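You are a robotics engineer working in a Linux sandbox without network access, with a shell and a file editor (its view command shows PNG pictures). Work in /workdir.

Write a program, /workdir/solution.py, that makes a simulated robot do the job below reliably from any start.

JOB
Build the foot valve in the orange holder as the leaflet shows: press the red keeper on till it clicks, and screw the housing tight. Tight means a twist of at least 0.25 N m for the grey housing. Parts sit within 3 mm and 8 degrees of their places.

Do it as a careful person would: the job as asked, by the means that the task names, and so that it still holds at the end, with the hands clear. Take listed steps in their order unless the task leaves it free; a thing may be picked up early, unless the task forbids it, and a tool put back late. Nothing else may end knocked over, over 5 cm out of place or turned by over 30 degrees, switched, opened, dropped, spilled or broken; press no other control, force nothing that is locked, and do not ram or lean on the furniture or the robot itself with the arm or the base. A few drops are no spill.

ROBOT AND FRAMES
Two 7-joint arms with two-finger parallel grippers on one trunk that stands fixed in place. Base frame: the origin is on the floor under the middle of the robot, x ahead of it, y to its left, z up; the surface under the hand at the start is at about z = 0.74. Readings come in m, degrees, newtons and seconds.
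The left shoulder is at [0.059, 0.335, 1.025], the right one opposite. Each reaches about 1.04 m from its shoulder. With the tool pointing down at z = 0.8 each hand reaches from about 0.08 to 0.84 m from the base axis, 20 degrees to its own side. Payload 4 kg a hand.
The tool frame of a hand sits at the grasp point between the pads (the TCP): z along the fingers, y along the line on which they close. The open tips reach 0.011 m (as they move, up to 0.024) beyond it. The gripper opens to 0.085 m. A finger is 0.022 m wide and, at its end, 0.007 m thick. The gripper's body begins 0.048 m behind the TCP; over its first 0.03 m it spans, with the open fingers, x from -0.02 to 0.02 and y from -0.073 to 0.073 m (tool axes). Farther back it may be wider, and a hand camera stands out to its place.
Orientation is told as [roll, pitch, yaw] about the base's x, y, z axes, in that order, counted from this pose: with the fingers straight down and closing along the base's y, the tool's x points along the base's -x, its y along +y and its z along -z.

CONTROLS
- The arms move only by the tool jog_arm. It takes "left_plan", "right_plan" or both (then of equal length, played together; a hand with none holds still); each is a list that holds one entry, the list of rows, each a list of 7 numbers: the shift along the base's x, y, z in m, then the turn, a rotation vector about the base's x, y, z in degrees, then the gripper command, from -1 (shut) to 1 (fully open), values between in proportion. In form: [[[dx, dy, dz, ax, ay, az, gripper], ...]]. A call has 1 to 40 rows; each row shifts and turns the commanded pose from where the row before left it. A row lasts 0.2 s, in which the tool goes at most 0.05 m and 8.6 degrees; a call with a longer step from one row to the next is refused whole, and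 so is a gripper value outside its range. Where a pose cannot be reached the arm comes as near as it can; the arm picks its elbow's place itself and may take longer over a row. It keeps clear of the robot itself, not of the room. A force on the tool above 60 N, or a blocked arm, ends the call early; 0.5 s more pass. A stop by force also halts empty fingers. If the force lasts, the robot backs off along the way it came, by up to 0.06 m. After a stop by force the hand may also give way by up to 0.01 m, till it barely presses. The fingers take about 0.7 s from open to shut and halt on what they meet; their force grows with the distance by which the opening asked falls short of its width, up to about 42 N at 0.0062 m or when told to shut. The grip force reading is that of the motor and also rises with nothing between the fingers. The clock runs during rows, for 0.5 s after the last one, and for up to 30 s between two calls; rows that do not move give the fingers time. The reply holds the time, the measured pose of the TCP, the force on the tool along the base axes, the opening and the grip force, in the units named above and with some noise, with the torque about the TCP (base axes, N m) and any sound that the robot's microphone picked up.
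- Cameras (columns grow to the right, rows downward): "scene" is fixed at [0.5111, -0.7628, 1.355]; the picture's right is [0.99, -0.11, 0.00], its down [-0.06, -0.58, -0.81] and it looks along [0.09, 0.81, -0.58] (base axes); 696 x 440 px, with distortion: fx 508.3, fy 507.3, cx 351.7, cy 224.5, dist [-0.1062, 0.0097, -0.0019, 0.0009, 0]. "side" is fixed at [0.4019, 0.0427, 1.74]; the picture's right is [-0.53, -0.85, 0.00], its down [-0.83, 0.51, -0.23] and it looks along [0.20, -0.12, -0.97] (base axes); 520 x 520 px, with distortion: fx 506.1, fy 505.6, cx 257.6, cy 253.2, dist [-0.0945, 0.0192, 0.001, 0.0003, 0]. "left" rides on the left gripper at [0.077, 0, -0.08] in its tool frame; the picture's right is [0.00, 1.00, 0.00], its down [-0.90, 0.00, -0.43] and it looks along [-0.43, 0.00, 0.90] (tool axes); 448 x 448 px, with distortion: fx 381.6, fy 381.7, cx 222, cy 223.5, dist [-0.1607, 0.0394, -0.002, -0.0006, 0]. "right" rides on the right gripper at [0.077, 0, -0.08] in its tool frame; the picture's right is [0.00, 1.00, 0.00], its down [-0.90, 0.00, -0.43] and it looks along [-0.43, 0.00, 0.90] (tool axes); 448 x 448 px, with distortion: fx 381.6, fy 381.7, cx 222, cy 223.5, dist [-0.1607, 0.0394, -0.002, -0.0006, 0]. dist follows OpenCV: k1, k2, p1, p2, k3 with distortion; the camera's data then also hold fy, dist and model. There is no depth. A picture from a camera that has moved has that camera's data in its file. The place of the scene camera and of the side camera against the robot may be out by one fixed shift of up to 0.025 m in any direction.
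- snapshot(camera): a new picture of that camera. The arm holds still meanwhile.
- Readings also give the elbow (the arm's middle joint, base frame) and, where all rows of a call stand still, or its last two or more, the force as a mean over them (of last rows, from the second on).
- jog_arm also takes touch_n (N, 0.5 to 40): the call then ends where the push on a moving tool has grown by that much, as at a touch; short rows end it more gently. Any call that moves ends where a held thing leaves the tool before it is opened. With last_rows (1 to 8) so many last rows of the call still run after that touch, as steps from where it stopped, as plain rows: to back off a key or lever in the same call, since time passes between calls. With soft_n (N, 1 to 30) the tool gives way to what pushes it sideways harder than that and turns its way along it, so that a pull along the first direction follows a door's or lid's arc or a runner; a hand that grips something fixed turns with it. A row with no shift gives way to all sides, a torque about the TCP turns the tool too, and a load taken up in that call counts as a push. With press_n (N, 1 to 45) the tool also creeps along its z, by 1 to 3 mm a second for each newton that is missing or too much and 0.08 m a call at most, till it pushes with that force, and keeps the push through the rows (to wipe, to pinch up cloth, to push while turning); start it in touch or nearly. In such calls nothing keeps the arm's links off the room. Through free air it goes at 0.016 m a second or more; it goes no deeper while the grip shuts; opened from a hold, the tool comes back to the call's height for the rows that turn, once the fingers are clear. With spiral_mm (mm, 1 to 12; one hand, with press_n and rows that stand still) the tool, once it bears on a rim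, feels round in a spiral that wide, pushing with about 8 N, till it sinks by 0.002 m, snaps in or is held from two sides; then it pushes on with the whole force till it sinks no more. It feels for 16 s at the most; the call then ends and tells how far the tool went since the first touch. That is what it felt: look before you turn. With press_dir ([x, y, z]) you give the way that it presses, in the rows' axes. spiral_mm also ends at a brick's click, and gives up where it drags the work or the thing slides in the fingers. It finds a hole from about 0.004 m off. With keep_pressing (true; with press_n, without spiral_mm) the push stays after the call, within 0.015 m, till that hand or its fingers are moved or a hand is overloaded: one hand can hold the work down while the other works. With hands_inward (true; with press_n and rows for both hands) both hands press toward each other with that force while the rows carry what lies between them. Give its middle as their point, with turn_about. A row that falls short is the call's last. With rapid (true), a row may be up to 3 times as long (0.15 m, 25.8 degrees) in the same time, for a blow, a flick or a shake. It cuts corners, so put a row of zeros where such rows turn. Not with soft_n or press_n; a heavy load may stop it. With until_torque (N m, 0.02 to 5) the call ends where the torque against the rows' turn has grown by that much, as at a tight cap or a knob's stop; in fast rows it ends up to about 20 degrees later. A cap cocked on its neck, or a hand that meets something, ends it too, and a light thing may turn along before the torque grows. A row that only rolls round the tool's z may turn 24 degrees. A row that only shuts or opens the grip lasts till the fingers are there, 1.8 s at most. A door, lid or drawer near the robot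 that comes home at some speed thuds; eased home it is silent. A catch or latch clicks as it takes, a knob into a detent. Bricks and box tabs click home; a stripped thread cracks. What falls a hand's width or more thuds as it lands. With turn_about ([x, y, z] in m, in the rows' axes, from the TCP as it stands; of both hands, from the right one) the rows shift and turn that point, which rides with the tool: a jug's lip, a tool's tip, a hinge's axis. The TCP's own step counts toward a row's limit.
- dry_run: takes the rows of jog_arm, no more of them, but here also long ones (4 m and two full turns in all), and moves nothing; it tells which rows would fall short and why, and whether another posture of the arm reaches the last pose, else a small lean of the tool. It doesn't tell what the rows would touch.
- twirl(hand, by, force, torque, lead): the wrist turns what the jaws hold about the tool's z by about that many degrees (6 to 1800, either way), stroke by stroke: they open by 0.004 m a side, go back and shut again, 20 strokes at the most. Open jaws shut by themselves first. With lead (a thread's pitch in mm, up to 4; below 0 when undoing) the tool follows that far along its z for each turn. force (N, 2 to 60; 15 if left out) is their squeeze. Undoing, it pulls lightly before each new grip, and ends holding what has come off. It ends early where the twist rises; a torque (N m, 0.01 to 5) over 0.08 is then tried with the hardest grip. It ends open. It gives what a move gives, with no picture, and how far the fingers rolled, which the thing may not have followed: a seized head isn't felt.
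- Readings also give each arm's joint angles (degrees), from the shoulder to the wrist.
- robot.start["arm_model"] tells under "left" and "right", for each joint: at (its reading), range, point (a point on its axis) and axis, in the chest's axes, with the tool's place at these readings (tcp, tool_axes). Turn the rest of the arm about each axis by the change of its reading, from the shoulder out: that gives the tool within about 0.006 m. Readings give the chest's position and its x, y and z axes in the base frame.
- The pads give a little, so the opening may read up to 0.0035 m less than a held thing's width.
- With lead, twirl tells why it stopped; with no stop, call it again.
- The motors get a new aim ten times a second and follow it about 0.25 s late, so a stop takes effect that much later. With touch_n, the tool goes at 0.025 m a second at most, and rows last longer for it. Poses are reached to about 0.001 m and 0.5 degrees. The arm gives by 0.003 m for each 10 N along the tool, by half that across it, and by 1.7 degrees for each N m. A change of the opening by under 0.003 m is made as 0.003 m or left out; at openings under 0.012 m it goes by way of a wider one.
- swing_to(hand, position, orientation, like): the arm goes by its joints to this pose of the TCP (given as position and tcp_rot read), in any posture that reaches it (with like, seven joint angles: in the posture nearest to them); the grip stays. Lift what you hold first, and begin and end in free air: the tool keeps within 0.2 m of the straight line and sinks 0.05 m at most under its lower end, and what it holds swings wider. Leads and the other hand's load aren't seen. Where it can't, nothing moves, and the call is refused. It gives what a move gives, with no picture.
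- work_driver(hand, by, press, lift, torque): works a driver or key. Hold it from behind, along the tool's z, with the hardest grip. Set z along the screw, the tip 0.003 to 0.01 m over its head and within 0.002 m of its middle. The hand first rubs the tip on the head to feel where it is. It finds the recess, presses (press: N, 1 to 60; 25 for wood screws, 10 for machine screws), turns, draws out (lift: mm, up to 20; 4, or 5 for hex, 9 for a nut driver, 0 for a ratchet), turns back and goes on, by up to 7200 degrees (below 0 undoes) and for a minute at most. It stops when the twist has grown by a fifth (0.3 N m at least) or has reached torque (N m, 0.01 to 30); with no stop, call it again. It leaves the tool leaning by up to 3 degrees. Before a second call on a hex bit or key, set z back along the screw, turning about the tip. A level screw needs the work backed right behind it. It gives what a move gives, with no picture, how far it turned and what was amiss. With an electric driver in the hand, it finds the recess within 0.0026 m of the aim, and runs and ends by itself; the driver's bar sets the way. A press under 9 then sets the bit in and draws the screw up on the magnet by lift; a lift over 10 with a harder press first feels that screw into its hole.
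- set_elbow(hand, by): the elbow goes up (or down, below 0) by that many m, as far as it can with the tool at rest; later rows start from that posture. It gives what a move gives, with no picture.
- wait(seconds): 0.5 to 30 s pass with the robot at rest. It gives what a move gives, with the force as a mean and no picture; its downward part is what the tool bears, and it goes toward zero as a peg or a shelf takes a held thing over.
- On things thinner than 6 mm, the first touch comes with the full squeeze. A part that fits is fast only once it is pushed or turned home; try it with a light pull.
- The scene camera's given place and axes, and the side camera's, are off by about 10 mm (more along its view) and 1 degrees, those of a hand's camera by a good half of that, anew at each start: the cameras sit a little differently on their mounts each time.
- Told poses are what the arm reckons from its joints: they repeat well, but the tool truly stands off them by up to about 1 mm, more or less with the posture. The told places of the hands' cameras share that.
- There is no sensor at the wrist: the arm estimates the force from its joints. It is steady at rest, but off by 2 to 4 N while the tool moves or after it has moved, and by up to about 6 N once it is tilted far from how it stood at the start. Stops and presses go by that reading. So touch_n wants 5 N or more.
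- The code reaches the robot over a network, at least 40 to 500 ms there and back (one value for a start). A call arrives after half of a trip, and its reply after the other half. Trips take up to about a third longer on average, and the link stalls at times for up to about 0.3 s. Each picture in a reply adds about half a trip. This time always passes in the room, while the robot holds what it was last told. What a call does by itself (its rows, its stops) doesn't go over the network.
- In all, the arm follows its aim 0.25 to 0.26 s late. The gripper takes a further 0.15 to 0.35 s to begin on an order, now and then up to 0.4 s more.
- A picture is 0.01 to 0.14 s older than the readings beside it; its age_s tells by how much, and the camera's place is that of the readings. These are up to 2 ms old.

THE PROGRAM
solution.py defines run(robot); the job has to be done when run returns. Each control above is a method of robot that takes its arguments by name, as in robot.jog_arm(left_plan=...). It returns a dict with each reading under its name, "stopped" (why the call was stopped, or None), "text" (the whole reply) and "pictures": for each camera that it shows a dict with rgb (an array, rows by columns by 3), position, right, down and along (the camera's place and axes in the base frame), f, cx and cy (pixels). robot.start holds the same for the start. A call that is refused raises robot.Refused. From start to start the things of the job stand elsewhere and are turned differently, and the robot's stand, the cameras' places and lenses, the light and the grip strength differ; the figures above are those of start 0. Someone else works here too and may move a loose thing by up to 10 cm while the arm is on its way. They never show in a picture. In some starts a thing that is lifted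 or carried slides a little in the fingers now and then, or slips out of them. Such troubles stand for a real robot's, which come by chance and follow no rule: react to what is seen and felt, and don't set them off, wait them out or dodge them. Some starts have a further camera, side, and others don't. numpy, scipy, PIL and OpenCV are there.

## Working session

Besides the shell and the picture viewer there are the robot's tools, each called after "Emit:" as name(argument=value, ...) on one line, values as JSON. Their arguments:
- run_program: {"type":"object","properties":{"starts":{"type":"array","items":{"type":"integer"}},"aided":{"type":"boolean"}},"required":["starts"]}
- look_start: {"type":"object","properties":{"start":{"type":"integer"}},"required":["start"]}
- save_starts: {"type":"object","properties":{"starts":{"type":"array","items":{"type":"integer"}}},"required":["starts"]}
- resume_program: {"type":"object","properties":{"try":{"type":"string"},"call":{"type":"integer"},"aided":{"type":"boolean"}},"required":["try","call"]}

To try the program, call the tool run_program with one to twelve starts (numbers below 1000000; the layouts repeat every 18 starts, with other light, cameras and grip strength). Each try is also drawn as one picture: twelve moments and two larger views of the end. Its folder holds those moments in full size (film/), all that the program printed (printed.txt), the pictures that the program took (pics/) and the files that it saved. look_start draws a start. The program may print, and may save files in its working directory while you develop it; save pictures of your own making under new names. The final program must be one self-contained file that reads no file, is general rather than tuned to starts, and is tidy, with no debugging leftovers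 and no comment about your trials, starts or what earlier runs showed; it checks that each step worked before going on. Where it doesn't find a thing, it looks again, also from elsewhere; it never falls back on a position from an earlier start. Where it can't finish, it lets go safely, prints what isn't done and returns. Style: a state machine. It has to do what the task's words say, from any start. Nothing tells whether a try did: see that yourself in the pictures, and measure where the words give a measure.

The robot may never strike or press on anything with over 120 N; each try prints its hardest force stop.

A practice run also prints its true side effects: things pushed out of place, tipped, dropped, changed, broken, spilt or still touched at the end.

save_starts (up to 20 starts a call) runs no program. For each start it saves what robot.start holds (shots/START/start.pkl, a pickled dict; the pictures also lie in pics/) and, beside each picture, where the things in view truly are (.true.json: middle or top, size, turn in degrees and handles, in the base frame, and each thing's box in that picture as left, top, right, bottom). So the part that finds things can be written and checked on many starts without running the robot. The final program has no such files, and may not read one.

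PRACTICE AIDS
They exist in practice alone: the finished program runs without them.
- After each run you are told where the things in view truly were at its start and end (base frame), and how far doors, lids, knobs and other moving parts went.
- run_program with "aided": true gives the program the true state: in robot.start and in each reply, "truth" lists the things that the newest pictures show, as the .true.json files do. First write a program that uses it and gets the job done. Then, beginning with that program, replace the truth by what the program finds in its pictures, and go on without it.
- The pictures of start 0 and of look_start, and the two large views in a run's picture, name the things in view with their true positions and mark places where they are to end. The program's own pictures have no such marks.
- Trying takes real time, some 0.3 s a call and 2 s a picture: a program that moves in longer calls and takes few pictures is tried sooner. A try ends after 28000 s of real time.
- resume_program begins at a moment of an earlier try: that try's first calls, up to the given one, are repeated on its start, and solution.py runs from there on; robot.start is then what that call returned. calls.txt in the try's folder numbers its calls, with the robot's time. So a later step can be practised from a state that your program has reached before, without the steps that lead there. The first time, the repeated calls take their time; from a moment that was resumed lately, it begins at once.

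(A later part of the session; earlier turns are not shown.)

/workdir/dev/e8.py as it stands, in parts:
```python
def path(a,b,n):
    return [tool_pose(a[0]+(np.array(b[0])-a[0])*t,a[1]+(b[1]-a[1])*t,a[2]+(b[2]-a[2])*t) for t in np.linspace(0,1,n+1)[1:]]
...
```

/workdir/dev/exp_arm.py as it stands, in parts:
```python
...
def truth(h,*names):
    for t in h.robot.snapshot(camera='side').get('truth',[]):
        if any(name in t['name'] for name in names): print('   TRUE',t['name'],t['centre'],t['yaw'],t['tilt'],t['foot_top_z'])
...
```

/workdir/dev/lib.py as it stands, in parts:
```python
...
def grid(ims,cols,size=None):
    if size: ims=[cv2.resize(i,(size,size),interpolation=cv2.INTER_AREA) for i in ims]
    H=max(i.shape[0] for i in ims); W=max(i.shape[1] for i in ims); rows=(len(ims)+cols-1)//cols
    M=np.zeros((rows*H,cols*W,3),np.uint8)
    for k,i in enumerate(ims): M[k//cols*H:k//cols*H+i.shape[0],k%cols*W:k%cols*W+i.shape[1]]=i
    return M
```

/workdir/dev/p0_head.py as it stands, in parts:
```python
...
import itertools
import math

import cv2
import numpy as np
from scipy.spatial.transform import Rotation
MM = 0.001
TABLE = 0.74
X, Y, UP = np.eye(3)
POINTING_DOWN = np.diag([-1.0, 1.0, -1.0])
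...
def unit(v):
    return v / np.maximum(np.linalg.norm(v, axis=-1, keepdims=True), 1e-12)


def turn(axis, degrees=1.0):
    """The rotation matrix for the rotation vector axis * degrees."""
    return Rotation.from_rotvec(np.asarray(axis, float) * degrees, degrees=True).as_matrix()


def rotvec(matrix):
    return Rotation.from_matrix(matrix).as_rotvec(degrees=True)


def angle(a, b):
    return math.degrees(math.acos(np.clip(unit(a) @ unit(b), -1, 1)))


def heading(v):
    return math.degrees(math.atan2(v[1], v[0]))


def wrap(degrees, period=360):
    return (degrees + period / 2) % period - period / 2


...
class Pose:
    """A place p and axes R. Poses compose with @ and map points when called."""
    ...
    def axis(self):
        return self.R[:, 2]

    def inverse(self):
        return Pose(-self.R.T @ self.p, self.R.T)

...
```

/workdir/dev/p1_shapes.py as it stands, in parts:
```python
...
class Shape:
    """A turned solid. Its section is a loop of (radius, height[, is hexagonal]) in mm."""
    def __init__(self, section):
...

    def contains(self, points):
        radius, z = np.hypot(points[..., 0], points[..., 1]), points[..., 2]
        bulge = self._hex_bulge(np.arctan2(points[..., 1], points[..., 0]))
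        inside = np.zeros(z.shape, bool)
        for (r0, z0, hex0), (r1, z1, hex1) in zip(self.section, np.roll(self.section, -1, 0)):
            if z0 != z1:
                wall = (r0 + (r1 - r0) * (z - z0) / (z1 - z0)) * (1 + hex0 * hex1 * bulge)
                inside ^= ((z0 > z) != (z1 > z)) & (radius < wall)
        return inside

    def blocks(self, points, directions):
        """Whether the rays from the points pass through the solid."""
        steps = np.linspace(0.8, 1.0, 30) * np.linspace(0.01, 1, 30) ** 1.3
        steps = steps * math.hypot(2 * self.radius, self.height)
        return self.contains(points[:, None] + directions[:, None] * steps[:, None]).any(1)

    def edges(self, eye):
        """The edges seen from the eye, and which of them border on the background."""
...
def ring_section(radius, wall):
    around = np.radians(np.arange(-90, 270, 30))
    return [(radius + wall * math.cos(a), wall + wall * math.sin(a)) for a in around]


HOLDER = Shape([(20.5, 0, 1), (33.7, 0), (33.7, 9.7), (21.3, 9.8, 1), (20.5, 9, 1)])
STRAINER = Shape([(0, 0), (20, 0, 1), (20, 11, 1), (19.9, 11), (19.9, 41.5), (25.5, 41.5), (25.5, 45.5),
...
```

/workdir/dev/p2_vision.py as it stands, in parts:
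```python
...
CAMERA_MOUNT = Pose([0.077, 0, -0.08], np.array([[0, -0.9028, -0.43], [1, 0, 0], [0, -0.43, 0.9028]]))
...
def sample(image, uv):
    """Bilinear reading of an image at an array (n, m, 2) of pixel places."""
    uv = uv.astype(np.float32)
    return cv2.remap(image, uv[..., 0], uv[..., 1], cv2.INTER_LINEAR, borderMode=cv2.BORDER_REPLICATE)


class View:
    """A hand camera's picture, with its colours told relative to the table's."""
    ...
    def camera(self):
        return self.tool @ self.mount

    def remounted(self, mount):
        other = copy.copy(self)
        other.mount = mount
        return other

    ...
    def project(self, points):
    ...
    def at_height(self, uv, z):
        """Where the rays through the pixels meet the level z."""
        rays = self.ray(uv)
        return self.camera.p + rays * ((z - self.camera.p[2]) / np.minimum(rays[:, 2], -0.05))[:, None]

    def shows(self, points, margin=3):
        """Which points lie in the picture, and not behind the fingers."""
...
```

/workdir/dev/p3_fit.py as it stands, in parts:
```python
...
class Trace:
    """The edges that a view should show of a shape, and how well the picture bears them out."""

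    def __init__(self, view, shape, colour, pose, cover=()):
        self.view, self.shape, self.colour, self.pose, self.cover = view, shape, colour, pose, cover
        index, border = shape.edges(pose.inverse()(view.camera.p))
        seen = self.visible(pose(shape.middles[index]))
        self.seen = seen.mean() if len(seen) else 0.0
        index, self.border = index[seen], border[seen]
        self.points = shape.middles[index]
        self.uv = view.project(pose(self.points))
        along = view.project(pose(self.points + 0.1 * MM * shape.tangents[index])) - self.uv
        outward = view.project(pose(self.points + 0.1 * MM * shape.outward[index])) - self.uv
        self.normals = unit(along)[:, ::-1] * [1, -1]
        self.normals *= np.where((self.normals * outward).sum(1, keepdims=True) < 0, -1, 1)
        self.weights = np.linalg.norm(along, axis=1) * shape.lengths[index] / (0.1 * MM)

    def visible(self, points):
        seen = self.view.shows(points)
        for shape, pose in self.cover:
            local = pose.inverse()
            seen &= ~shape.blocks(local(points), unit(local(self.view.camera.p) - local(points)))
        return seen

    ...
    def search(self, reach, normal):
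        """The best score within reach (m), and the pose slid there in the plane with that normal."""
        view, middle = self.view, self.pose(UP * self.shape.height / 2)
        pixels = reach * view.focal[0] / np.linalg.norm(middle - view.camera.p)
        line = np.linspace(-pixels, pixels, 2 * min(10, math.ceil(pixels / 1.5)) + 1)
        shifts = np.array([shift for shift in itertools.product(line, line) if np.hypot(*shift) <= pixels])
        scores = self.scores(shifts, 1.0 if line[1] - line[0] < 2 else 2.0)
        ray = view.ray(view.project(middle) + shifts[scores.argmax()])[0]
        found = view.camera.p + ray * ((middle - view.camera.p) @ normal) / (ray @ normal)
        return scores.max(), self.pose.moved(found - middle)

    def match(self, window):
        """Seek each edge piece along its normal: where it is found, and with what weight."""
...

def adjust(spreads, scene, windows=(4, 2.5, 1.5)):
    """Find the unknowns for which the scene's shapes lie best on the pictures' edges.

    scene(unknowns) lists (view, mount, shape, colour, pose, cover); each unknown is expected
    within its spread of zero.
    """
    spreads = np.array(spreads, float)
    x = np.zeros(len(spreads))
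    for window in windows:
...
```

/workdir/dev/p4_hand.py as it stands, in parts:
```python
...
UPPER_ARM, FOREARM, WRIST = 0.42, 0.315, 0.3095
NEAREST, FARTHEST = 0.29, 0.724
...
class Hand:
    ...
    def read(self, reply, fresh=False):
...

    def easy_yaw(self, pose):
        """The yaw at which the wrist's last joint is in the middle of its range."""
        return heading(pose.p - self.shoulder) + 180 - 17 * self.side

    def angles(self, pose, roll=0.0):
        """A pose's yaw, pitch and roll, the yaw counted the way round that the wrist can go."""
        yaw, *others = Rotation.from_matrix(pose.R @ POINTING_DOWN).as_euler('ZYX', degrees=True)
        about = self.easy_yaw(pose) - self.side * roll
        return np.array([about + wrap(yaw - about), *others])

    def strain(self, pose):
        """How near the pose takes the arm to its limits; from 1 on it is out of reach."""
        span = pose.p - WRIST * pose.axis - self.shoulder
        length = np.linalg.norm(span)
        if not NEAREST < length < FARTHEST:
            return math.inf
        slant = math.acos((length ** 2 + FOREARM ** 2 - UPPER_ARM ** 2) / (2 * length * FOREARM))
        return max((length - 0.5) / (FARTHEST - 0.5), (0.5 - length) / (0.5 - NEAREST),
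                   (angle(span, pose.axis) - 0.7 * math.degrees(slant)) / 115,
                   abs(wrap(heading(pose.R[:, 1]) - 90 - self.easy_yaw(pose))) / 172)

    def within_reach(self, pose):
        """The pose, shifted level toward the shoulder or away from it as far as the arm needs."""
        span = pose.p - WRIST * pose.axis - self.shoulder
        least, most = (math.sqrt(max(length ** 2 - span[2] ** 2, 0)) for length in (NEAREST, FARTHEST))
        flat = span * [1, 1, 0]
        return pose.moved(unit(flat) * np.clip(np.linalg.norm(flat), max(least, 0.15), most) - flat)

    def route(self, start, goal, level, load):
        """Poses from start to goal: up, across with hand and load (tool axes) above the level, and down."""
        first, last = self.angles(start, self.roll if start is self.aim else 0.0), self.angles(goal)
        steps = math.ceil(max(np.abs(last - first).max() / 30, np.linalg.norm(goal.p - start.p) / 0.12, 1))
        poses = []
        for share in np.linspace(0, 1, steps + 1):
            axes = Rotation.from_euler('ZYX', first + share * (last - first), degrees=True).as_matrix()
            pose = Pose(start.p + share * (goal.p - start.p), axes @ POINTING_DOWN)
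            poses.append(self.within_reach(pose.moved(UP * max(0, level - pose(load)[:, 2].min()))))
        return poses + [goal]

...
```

View /workdir/runs/022_start27/film.png

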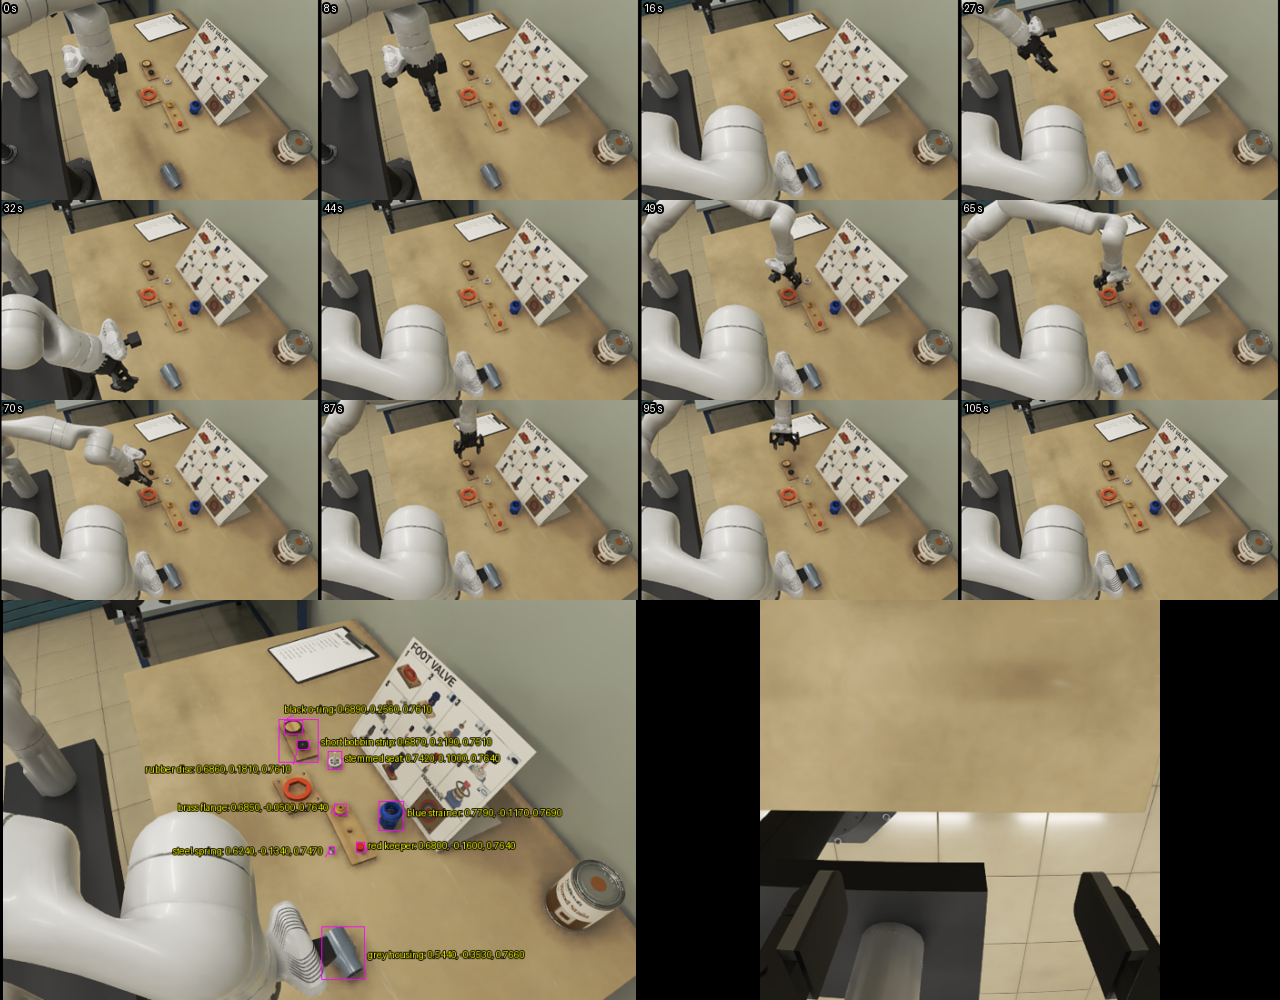

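```bash
cd /workdir; python3 - <<'E'
s=open('dev/p4_hand.py').read()
a=s.index("    def easy_yaw"); b=s.index("    def within_reach")
s=s[:a]+'''    def angles(self, pose, roll=0.0):
        """A pose's yaw, pitch and roll, the yaw counted the way round that the wrist can go."""
        yaw, *others = Rotation.from_matrix(pose.R @ POINTING_DOWN).as_euler('ZYX', degrees=True)
        about = heading(pose.p - self.shoulder) + 180 - self.side * roll
        return np.array([about + wrap(yaw - about), *others])

    def strain(self, pose):
        """How near the pose takes the arm, elbow up, to its limits; from 1 on it is out of reach."""
        span = pose.p - WRIST * pose.axis - self.shoulder
        length = np.linalg.norm(span)
        if not NEAREST < length < FARTHEST:
            return math.inf
        slant = math.acos((length ** 2 + FOREARM ** 2 - UPPER_ARM ** 2) / (2 * length * FOREARM))
        elbow_hinge = unit(np.array([-span[1], span[0], 0]))
        forearm = (math.cos(slant) * span + math.sin(slant) * np.cross(elbow_hinge, span)) / length
        wrist_hinge = np.cross(forearm, pose.axis)
        return max((length - 0.5) / (FARTHEST - 0.5), (0.5 - length) / (0.5 - NEAREST),
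                   angle(wrist_hinge, elbow_hinge) / 105, abs(angle(forearm, pose.axis) - 68) / 46,
                   angle(wrist_hinge, -pose.R[:, 1]) / 182)

'''+s[b:]
s=s.replace('''        poses = []
        for share in np.linspace(0, 1, steps + 1):
            axes = Rotation.from_euler('ZYX', first + share * (last - first), degrees=True).as_matrix()
''','''        poses = []
        for share in np.linspace(0, 1, steps + 1):
            turned = first + share * (last - first)
            turned[1] *= 1 - min(1, min(share, 1 - share) * abs(last[0] - first[0]) / 50)
            axes = Rotation.from_euler('ZYX', turned, degrees=True).as_matrix()
''')
s=s.replace('''        """Poses from start to goal: up, across with hand and load (tool axes) above the level, and down."""''','''        """Poses from start to goal: up, across with the load (points in tool axes) above the level, down.

        The tool straightens up while it turns far, or the wrist would flip over.
        """''')
open('dev/p4_hand.py','w').write(s)
E
cat > dev/data.py <<'E'
exec(open('/workdir/dev/lib.py').read())
np.set_printoptions(precision=2,suppress=True,linewidth=160)
RUNS={}
for d in sorted(glob.glob('/workdir/runs/02[1-9]_start*')):
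    if os.path.exists(d+'/truth.pkl'): RUNS[int(d.split('start')[1])]=d
def load(s):
    L=pickle.load(open(RUNS[s]+'/views.pkl','rb')); T=pickle.load(open(RUNS[s]+'/truth.pkl','rb'))
    return [(l[0],l[1],View(l[2],Pose(l[3],l[4]),l[5])) for l in L],T
E
cat > /tmp/v.py <<'E'
exec(open('dev/data.py').read())
print(sorted(RUNS))
ims=[]
for s in map(int,sys.argv[1:]):
    V,T=load(s); ims+=[np.ascontiguousarray(v.rgb[...,::-1]) for t,h,v in V if t=='survey']
cv2.imwrite('/tmp/a.png',grid(ims,4))
E
python3 /tmp/v.py 23 28
```

```text
[18, 19, 20, 21, 22, 23, 24, 25, 26, 28, 30, 31, 32, 33, 34]
```

View /tmp/a.png

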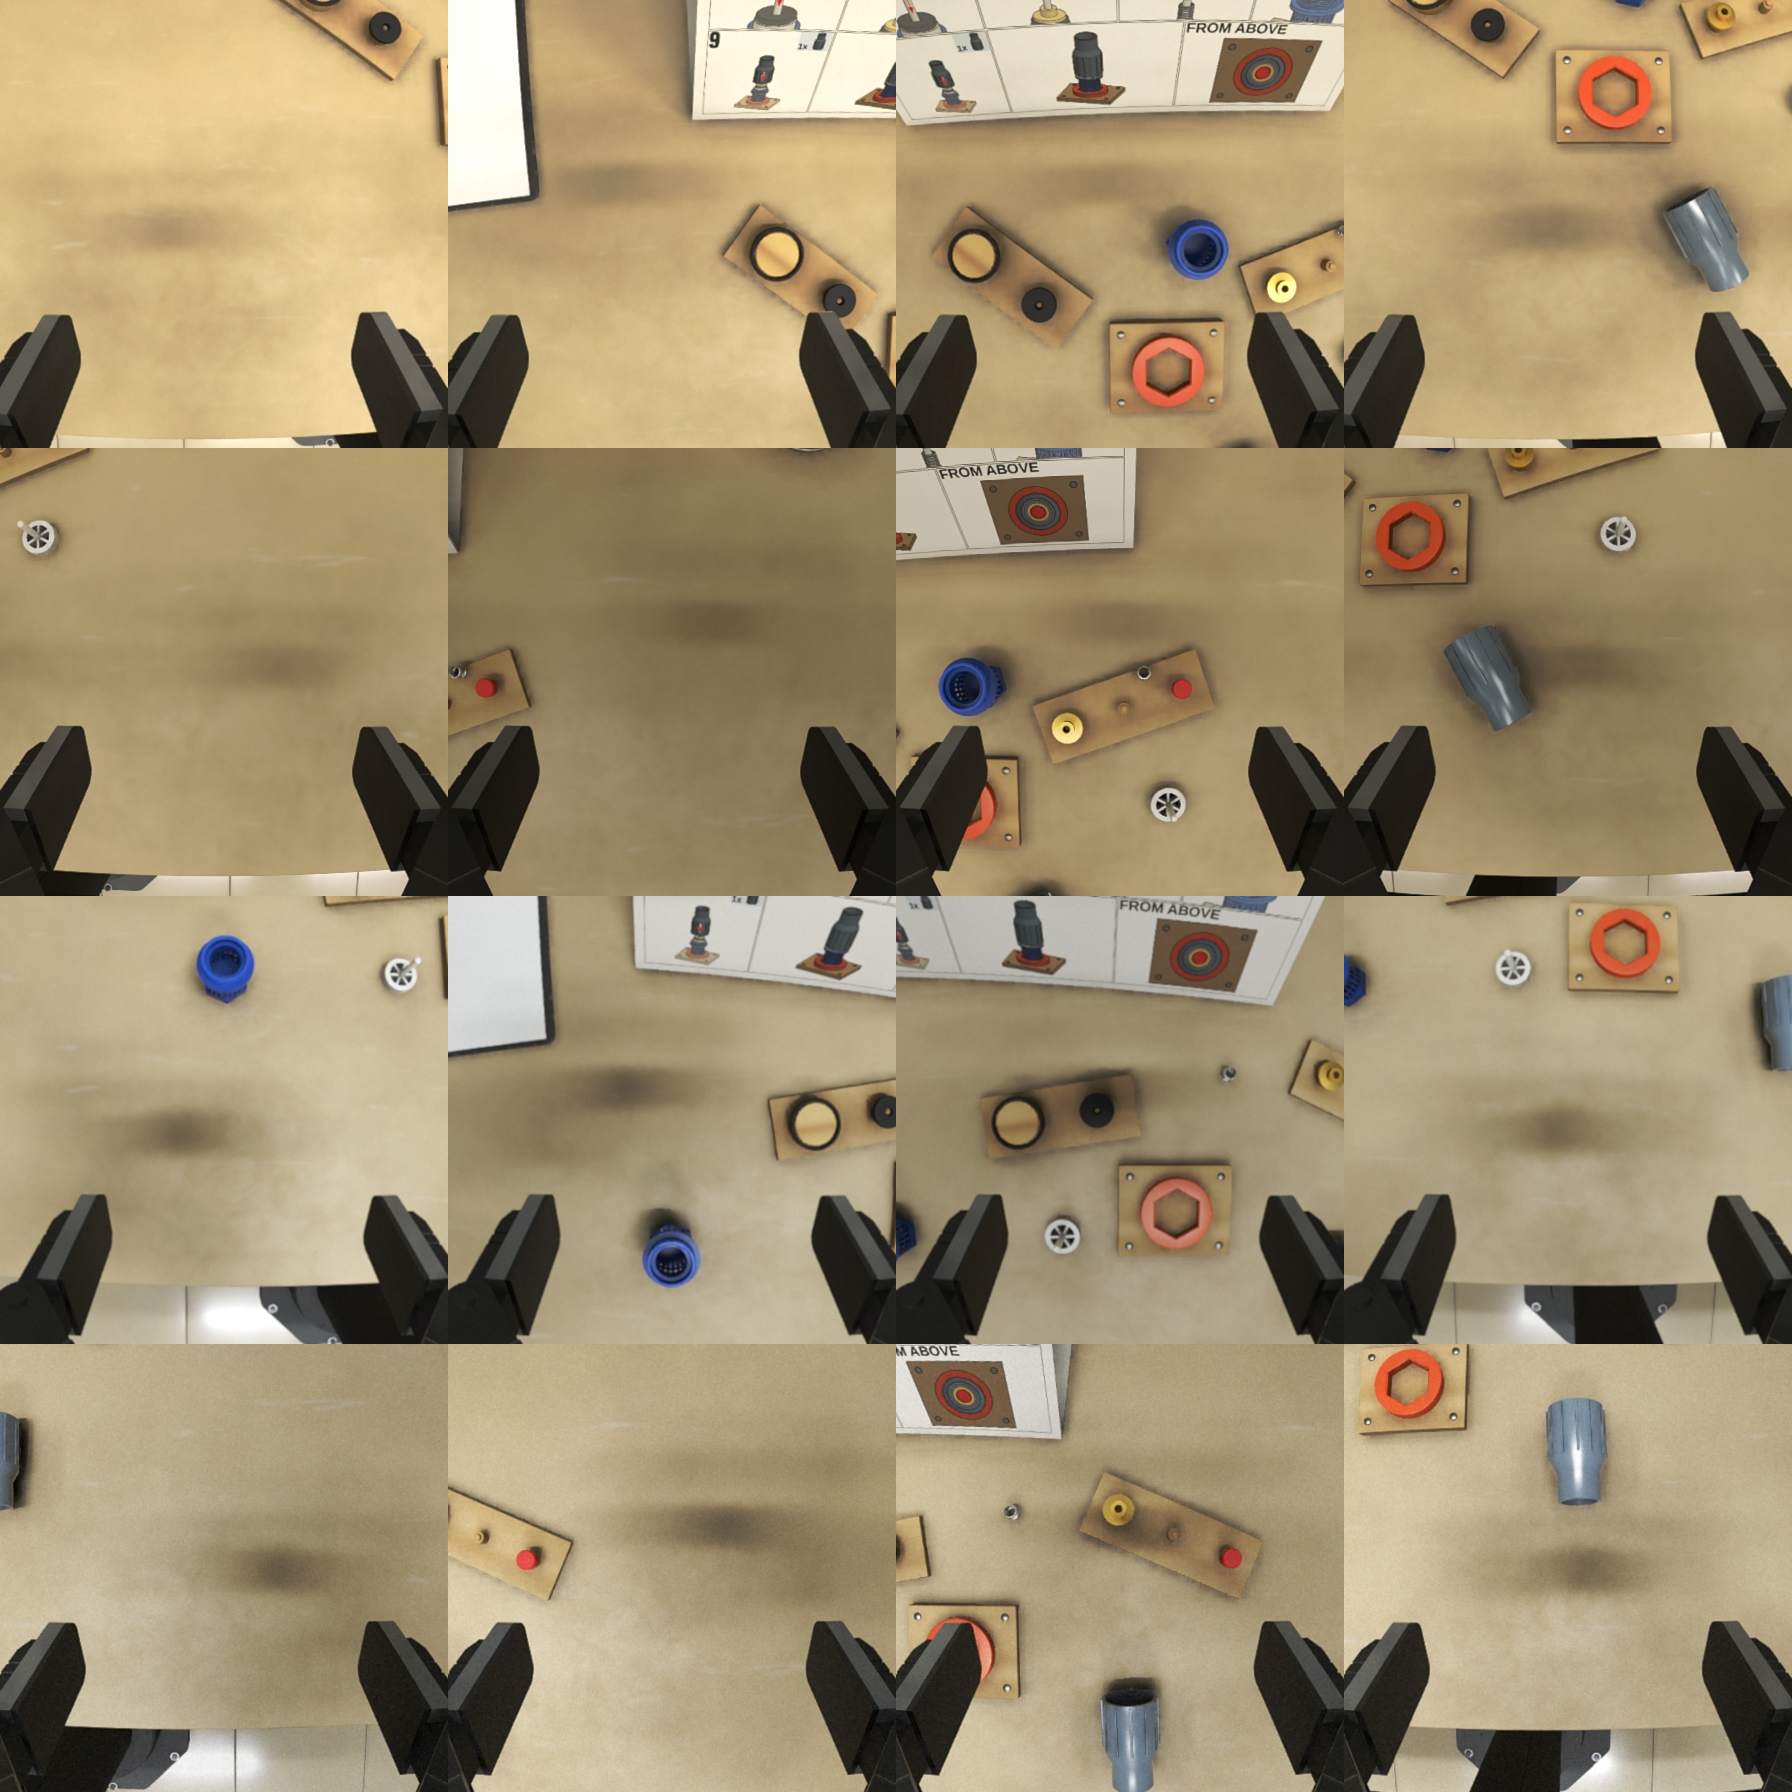

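```bash
cd /workdir; python3 - <<'E'
s=open('dev/p1_shapes.py').read()
a=s.index("HOLDER = Shape")
s=s[:a]+'''class Grip(NamedTuple):
    """A way to hold a part across its axis, in mm and degrees."""
    width: float
    height: float
    depth: float = 7
    floor: float = -math.inf
    leans: tuple = (-180, 180)


class Part(NamedTuple):
    """A part: how it looks, how it can rest, where it goes over the holder's floor, how to hold it."""
    name: str
    colour: str
    shape: Shape
    tilts: tuple = (0,)
    entry: float = 0.0
    seat: float = 0.0
    grips: tuple = ()
    keyed: bool = False


HOLDER = Part('holder', 'orange', Shape([(20.5, 0, 1), (33.7, 0), (33.7, 9.7), (21.3, 9.8, 1), (20.5, 9, 1)]),
              keyed=True)
STRAINER = Part(
    'strainer', 'blue',
    Shape([(0, 0), (20, 0, 1), (20, 11, 1), (19.9, 11), (19.9, 41.5), (25.5, 41.5), (25.5, 45.5),
           (20.3, 45.5), (20.3, 57.5), (17.5, 57.5), (17.5, 51.5), (14, 51.5), (14, 11), (0, 11)]),
    (0, 85, 180), 10 * MM, 0.0, (Grip(40.6, 55, 8, 46.5, (-30, 30)), Grip(51, 43.5)), keyed=True)
SEAT = Part(
    'seat', 'white', Shape([(0, 0), (16.8, 0), (16.8, 11), (3, 11), (3, 46.7), (2, 47.7), (0, 47.7)]),
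    (0, 90, 111), 58 * MM, 52 * MM, (Grip(6, 35, 8, 13), Grip(33.6, 8, 7)))
DISC = Part(
    'disc', 'black', Shape([(3.4, 0), (16, 0), (16, 4.3), (3.4, 4.3)]),
    (0,), 100 * MM, 64 * MM, (Grip(32, 3.3, 5.3, leans=(-20, 20)),))
FLANGE = Part(
    'flange', 'brass', Shape([(3.5, 0), (13.9, 0), (13.9, 3), (6.9, 3), (6.9, 10), (3.5, 10)]),
    (0, 135, 180), 100 * MM, 69 * MM, (Grip(13.8, 8.8, 5, 3.6, (-20, 20)), Grip(27.8, 1.5, 5)))
SPRING = Part(
    'spring', 'steel', Shape([(4.9, 0), (6, 0), (6, 14.5), (4.9, 14.5)]),
    (0, 90), 100 * MM, 79 * MM, (Grip(12, 8, 5),))
KEEPER = Part(
    'keeper', 'red', Shape([(3.2, 0), (8.9, 0), (8.9, 9.5), (0, 9.5), (0, 7), (3.2, 7)]),
    (0, 90, 180), 100 * MM, 96 * MM, (Grip(17.8, 5.5, 6.5),))
O_RING = Part(
    'o-ring', 'black', Shape(ring_section(22.9, 1.9)),
    (0,), 58 * MM, 46 * MM, (Grip(49.6, 1.9, 10.9, leans=(-10, 10)),))
HOUSING = Part(
    'housing', 'grey',
    Shape([(21, 0), (26.1, 0), (26.1, 48.5), (19, 60.5), (19, 84.7), (16, 84.7), (16, 60), (21, 48)]),
    (0, 90, 180), 58 * MM, 49 * MM, (Grip(38, 73, 10, 61.5, (-25, 25)), Grip(52.2, 34)))
PARTS = (STRAINER, SEAT, DISC, FLANGE, SPRING, KEEPER, O_RING, HOUSING)
STRIPS = {(DISC, O_RING): (0.15, 0.06), (FLANGE, KEEPER): (0.165, 0.06)}
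STRIP_TOP, PLATE_TOP, BOBBIN_TOP = TABLE + 8 * MM, TABLE + 10 * MM, TABLE + 19 * MM


'''
s=s.replace("""    def contains(self, points):""","""    def middle(self, pose):
        return pose(UP * self.height / 2)

    def lowest(self, pose):
        lean = math.hypot(*pose.axis[:2])
        return pose.p[2] + (self.section[:, 1] * pose.axis[2] - self.section[:, 0] * lean).min()

    def resting(self, place, level, tilt=0.0, azimuth=0.0):
        \"\"\"The pose with its middle over the place, tipped toward the azimuth, on a surface at the level.\"\"\"
        pose = Pose(np.zeros(3), turn(UP, azimuth) @ turn(Y, tilt))
        return pose.moved([*(place - self.middle(pose))[:2], level - self.lowest(pose)])

    def nudged(self, pose, shift, spin=(0, 0, 0)):
        \"\"\"The pose shifted, and turned about the shape's middle.\"\"\"
        offset = self.middle(pose) - pose.p
        return pose.moved(shift + offset - turn(spin) @ offset, spin)

    def contains(self, points):""")
open('dev/p1_shapes.py','w').write(s)
s=open('dev/p0_head.py').read()
s=s.replace("import math\n","import math\nfrom enum import Enum, auto\nfrom typing import NamedTuple\n")
open('dev/p0_head.py','w').write(s)
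s=open('dev/p3_fit.py').read()
s=s.replace('''    def __init__(self, view, shape, colour, pose, cover=()):
        self.view, self.shape, self.colour, self.pose, self.cover = view, shape, colour, pose, cover
''','''    def __init__(self, view, part, pose, cover=()):
        self.view, self.colour, self.pose, self.cover = view, part.colour, pose, cover
        self.shape = shape = part.shape
''')
s=s.replace('''        for shape, pose in self.cover:
            local = pose.inverse()
            seen &= ~shape.blocks(''','''        for part, pose in self.cover:
            local = pose.inverse()
            seen &= ~part.shape.blocks(''')
s=s.replace("should show of a shape","should show of a part").replace("self.pose(UP * self.shape.height / 2)","self.shape.middle(self.pose)")
a=s.index("def adjust")
s=s[:a]+'''def adjust(spreads, scene, windows=(4, 2.5, 1.5), traces=None):
    """Find the unknowns for which the scene's parts lie best on the pictures' edges.

    scene(unknowns) lists (view, part, pose, cover); each unknown is expected within its spread of
    zero. Traces that are known to lie on their edges may be given to start from.
    """
    spreads = np.array(spreads, float)
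    x = np.zeros(len(spreads))
    for window in windows:
        traces = traces or [Trace(*item) for item in scene(x * spreads)]
        used = [k for k, trace in enumerate(traces) if len(trace.uv)]
        if not used:
            break
        found, weights = zip(*(traces[k].match(window) for k in used))
        weights = np.concatenate(weights) * 0.3

        def misses(at):
            items = scene(at * spreads)
            return np.concatenate([
                ((items[k][0].project(items[k][2](traces[k].points)) - uv) * traces[k].normals).sum(1)
                for k, uv in zip(used, found)])

        miss = misses(x)
        slopes = np.stack([(misses(x + 1e-3 * e) - miss) / 1e-3 for e in np.eye(len(x))], 1)
        step, trust = np.zeros(len(x)), weights
        for _ in range(8):
            step = -np.linalg.solve(slopes.T @ (trust[:, None] * slopes) + np.eye(len(x)),
                                    slopes.T @ (trust * miss) + x)
            trust = weights / (1 + ((miss + slopes @ step) / (0.4 * window)) ** 2)
        x, traces = x + step, None
    return x * spreads


def refine(part, pose, views, cover=(), height=0.01, tilt=0.01):
    """Fit a pose to the views; its height and its tilt may be off by about so many mm and degrees."""
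    spin = 6 if part.keyed or abs(pose.axis[2]) < 0.95 else 0.01

    def moved(x):
        return part.shape.nudged(pose, x[:3] * MM, x[3:])

    return moved(adjust([3, 3, height, tilt, tilt, spin], lambda x: [(v, part, moved(x), cover) for v in views]))


def rating(part, pose, views, cover=(), slack=0.0):
    """How well the views that take in the part's place show it there, give or take the slack."""
    traces = [Trace(view, part, pose, cover) for view in views]
    traces = [trace for trace in traces if trace.seen > 0.3]
    total = sum(trace.seen * (trace.search(slack, UP)[0] if slack else trace.score()) for trace in traces)
    return total / max(sum(trace.seen for trace in traces), 0.9)


def patches(view, part):
    """Spots of the part's colour and size, the plainest first: their middles and long axes in the picture."""
    shape, mask = part.shape, view.mask(part.colour)
    scale = view.focal[0] / np.linalg.norm(view.at_height(view.centre, STRIP_TOP)[0] - view.camera.p)
    inner, outer = 0.018 * scale if part is O_RING else 0, shape.radius * scale
    reach = math.ceil(max(1.5 * outer, 0.6 * shape.height * scale) + 3)
    offsets = np.mgrid[-reach:reach + 1, -reach:reach + 1][::-1]
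    radius = np.hypot(*offsets)
    on = (radius >= inner) & (radius <= outer)
    off = (radius <= reach) & ((radius > outer + 2) | (radius < inner - 2))
    response = cv2.filter2D(mask, -1, on / on.sum() - off / off.sum(), borderType=cv2.BORDER_REPLICATE)
    rows, columns = np.nonzero((response > 0.1) & (response >= cv2.dilate(response, np.ones((reach, reach)))))
    for k in np.argsort(-response[rows, columns]):
        spot = np.array([columns[k], rows[k]], float)
        if not view.shows(view.at_height(spot, STRIP_TOP))[0]:
            continue
        points = offsets[:, radius <= reach].T
        for _ in range(3 if shape.height > 2 * shape.radius else 1):
            weights = sample(mask, (spot + points)[None])[0] + 1e-4
            middle = np.average(points, axis=0, weights=weights)
            spot = spot + middle * (part is not O_RING)
        yield spot, np.linalg.eigh(np.cov(points.T, aweights=weights))[1][:, 1]


def sightings(view, part, levels, allowed, cover=()):
    """Poses, the best first, in which the part may rest by what one view shows."""
    shape, found = part.shape, []
    spots = (spot for spot in patches(view, part) if allowed(view.at_height(spot[0], TABLE)[0]))
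    for (spot, along), level, tilt in itertools.product(itertools.islice(spots, 4), levels, part.tilts):
        height = shape.middle(shape.resting(UP, level, tilt))[2]
        place, ahead = view.at_height([spot, spot + along], height)
        if tilt % 180:
            azimuths = heading(ahead - place) + np.arange(0, 360, 180 if shape.height > 0.04 else 45)
        else:
            azimuths = (-20, 0, 20) if part.keyed else (0,)
        found += [Trace(view, part, shape.resting(place, level, tilt, azimuth), cover).search(
            3 * MM + 0.3 * shape.radius, UP) for azimuth in azimuths]
    return [pose for score, pose in sorted(found, key=lambda item: -item[0]) if score > 0.3]


def find(part, views, levels, allowed=lambda place: True, cover=()):
    """The resting pose that the views bear out best, and its rating."""
    shape, guesses = part.shape, []
    for view in views:
        for pose in sightings(view, part, levels[::2], allowed, cover)[:4]:
            sight = shape.middle(pose) - view.camera.p
            guesses += [pose.moved(sight * (level - shape.lowest(pose)) / sight[2]) for level in levels]
    best = 0.0, None
    guesses.sort(key=lambda pose: -rating(part, pose, views, cover, slack=1.5 * MM))
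    for pose in guesses[:6]:
        pose = refine(part, pose, [v for v in views if v.shows(shape.middle(pose)[None])[0]], cover)
        score = rating(part, pose, views, cover) - 0.04 * (pose.axis[2] < 0.9)
        best = max(best, (score, pose), key=lambda item: item[0])
    return best


def calibrate(holder, hands, views):
    """Fit the holder's pose and each hand's camera mount to that hand's views of the holder."""
    owners, traces = [], []
    for k, own in enumerate(views):
        for view in own:
            score, pose = Trace(view, HOLDER, holder).search(15 * MM, UP)
            trace = Trace(view, HOLDER, refine(HOLDER, pose, [view], height=5))
            if trace.seen > 0.6 and trace.score() > 0.7:
                owners.append(k)
                traces.append(trace)

    def solution(x):
        mounts = [CAMERA_MOUNT.moved(row[:3] * MM, row[3:]) for row in x[3:].reshape(-1, 6)]
        return holder.moved([*x[:2] * MM, 0], UP * x[2]), mounts

    def scene(x):
        pose, mounts = solution(x)
        return [(trace.view.remounted(mounts[k]), HOLDER, pose, ()) for k, trace in zip(owners, traces)]

    spreads = [10, 10, 5] + [4, 4, 4, 0.6, 0.6, 0.6] * len(views)
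    return solution(adjust(spreads, scene, (2.5, 3, 2, 1.5), traces))


'''
s=s.replace("def calibrate(holder, hands, views)","def calibrate(holder, views)")
open('dev/p3_fit.py','w').write(s)
E
cat > /tmp/c.py <<'E'
exec(open('dev/data.py').read())
import time
C={}
for s in sorted(RUNS):
    V,T=load(s); t0=time.time()
    sv=[v for t,h,v in V if t=='survey']
    sc,H=max((find(HOLDER,[v],[PLATE_TOP]) for v in sv),key=lambda i:i[0]); t1=time.time()
    H2,ms=calibrate(H,[[v for t,h,v in V if h==n and t in('holder','survey')] for n in('left','right')])
    res=[]
    for t,h,v in V:
        if t=='holder':
            v=v.remounted(ms[h=='right']); p=refine(HOLDER,H2,[v]); res.append(np.linalg.norm(p.p-H2.p)*1e3)
    print(s,round(sc,2),H2.p*1e3,'yaw %.1f'%heading(H2.R[:,0]),*[(m.p-CAMERA_MOUNT.p)*1e3 for m in ms],*[rotvec(m.R@CAMERA_MOUNT.R.T) for m in ms],np.round(res,1),'t %.1f %.1f'%(t1-t0,time.time()-t1))
    C[s]=(H2.p,H2.R,[(m.p,m.R) for m in ms])
pickle.dump(C,open('dev/calib.pkl','wb'))
E
python3 /tmp/c.py
```

```text
18 1.18 [618.15  50.14 750.  ] yaw 0.2 [ 6.65  5.21 -2.65] [  8.23   1.13 -10.1 ] [-0.57 -0.09 -0.15] [ 0.45 -0.56 -0.01] [0.2 0.4 0.3 0.3 0.7 0.5 0.5 0.3 0.1 0.1] t 0.5 0.9
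19 1.21 [518.16 -50.39 750.  ] yaw -0.1 [ 3.22 -0.12  6.81] [-3.98  1.32 14.14] [0.27 0.65 0.18] [-0.08 -0.27  0.08] [0.  0.2 0.7 0.4 0.7 0.2 0.3 0.3 0.1 0.4] t 0.5 0.8
20 1.24 [517.93  49.97 750.  ] yaw 0.1 [-0.53 -1.24  1.29] [ 5.72 -2.88 -2.96] [-0.84  0.1  -0.11] [-0.33  0.34  0.04] [0.2 0.1 0.4 0.5 0.5 0.1 0.  0.1 0.  0.3] t 0.5 0.8
21 1.21 [567.78  50.63 750.  ] yaw 0.2 [-5.46 -1.08  1.73] [  6.11   1.35 -12.13] [-0.14  0.06 -0.68] [-0.36 -0.17  0.13] [0.2 0.3 0.1 0.2 0.3 0.2 0.2 0.2 0.1 0.1] t 0.7 0.9
22 1.21 [617.62 -49.42 750.  ] yaw 0.1 [ 0.03 -0.28 -5.44] [-4.94  5.95  1.25] [-0.06  0.07  0.21] [-0.73  0.56 -0.04] [0.2 0.4 0.2 0.3 0.7 0.8 0.2 0.5 0.3 0.3] t 0.8 0.9
23 1.22 [567.78  50.3  750.  ] yaw 0.1 [2.07 1.91 4.44] [-4.8   0.02 -4.8 ] [-0.56 -0.02  0.4 ] [-0.    0.26 -0.37] [0.3 0.3 0.3 0.3 0.2 0.4 0.2 0.1 0.3 0.2] t 0.7 0.9
24 1.12 [668.82  50.29 750.  ] yaw -0.4 [-4.99  3.04 -6.37] [-0.6   4.4  -1.74] [-0.8   0.66 -0.28] [-0.12 -0.07  0.21] [0.2 1.9 1.1 1.3 0.8 0.5 0.3 0.9 0.1 0.4] t 0.3 0.8
25 1.19 [518.08  -0.22 750.  ] yaw 0.0 [-3.14 -5.04  7.44] [-6.74 -2.54  3.41] [-0.15 -0.56 -0.13] [ 0.06 -0.48 -0.01] [0.2 0.1 0.3 0.2 0.4 0.7 0.2 0.9 0.5 0.5] t 0.7 0.9
26 1.15 [618.11 149.9  750.  ] yaw -0.3 [  3.37   1.17 -12.1 ] [-5.81 -1.88  3.83] [ 0.49 -0.21 -0.78] [-0.2   0.21  0.66] [0.9 1.3 1.7 0.3 1.2 0.2 0.4 0.7 0.2 0.3] t 0.8 0.8
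28 1.2 [617.4   50.25 750.  ] yaw -0.3 [ 3.58 -3.96 -6.33] [-7.45  1.62 -0.29] [ 0.55  0.24 -0.15] [0.18 0.12 0.77] [0.3 0.3 0.8 0.2 0.4 0.9 0.  0.5 0.2 0.5] t 0.7 0.8
30 1.21 [567.59  50.49 750.  ] yaw 0.1 [ 0.05 -4.26 -0.64] [ 7.14 -0.7  -7.68] [-0.6  -0.62  0.61] [ 0.11  0.59 -0.51] [0.4 0.2 0.1 0.1 0.4 0.6 0.2 0.2 0.1 0.1] t 0.7 0.8
31 1.21 [517.94  -0.06 750.  ] yaw -0.0 [-1.67  1.57 10.25] [ 4.72  2.79 -2.37] [-0.44  0.22 -0.26] [-0.29  0.19  0.08] [0.2 0.4 0.2 0.3 0.3 1.5 0.8 1.8 1.1 1.1] t 0.8 0.8
32 1.19 [618.28 150.25 750.  ] yaw -0.6 [-8.44  1.27  2.08] [1.59 0.25 6.72] [0.13 0.26 0.29] [-0.79  0.15  2.31] [0.3 0.2 0.3 0.2 0.1 1.1 0.3 0.8 1.5 0.5] t 0.5 0.8
33 1.18 [617.92 100.45 750.  ] yaw -0.4 [-4.1   6.52 10.79] [-2.95  5.11  0.16] [-0.1   0.61 -0.08] [-0.94 -0.27  0.18] [0.3 0.3 0.3 0.5 0.1 0.1 0.2 0.1 0.2 0.2] t 0.7 0.8
34 1.17 [617.42  -0.   750.  ] yaw -0.0 [-2.9  -2.03 11.09] [-2.18 -5.11 -9.55] [ 0.41 -0.57 -0.31] [ 0.4  -0.29  0.16] [0.2 0.4 0.5 0.4 0.  0.2 0.6 0.2 1.1 0.9] t 0.6 0.8
```

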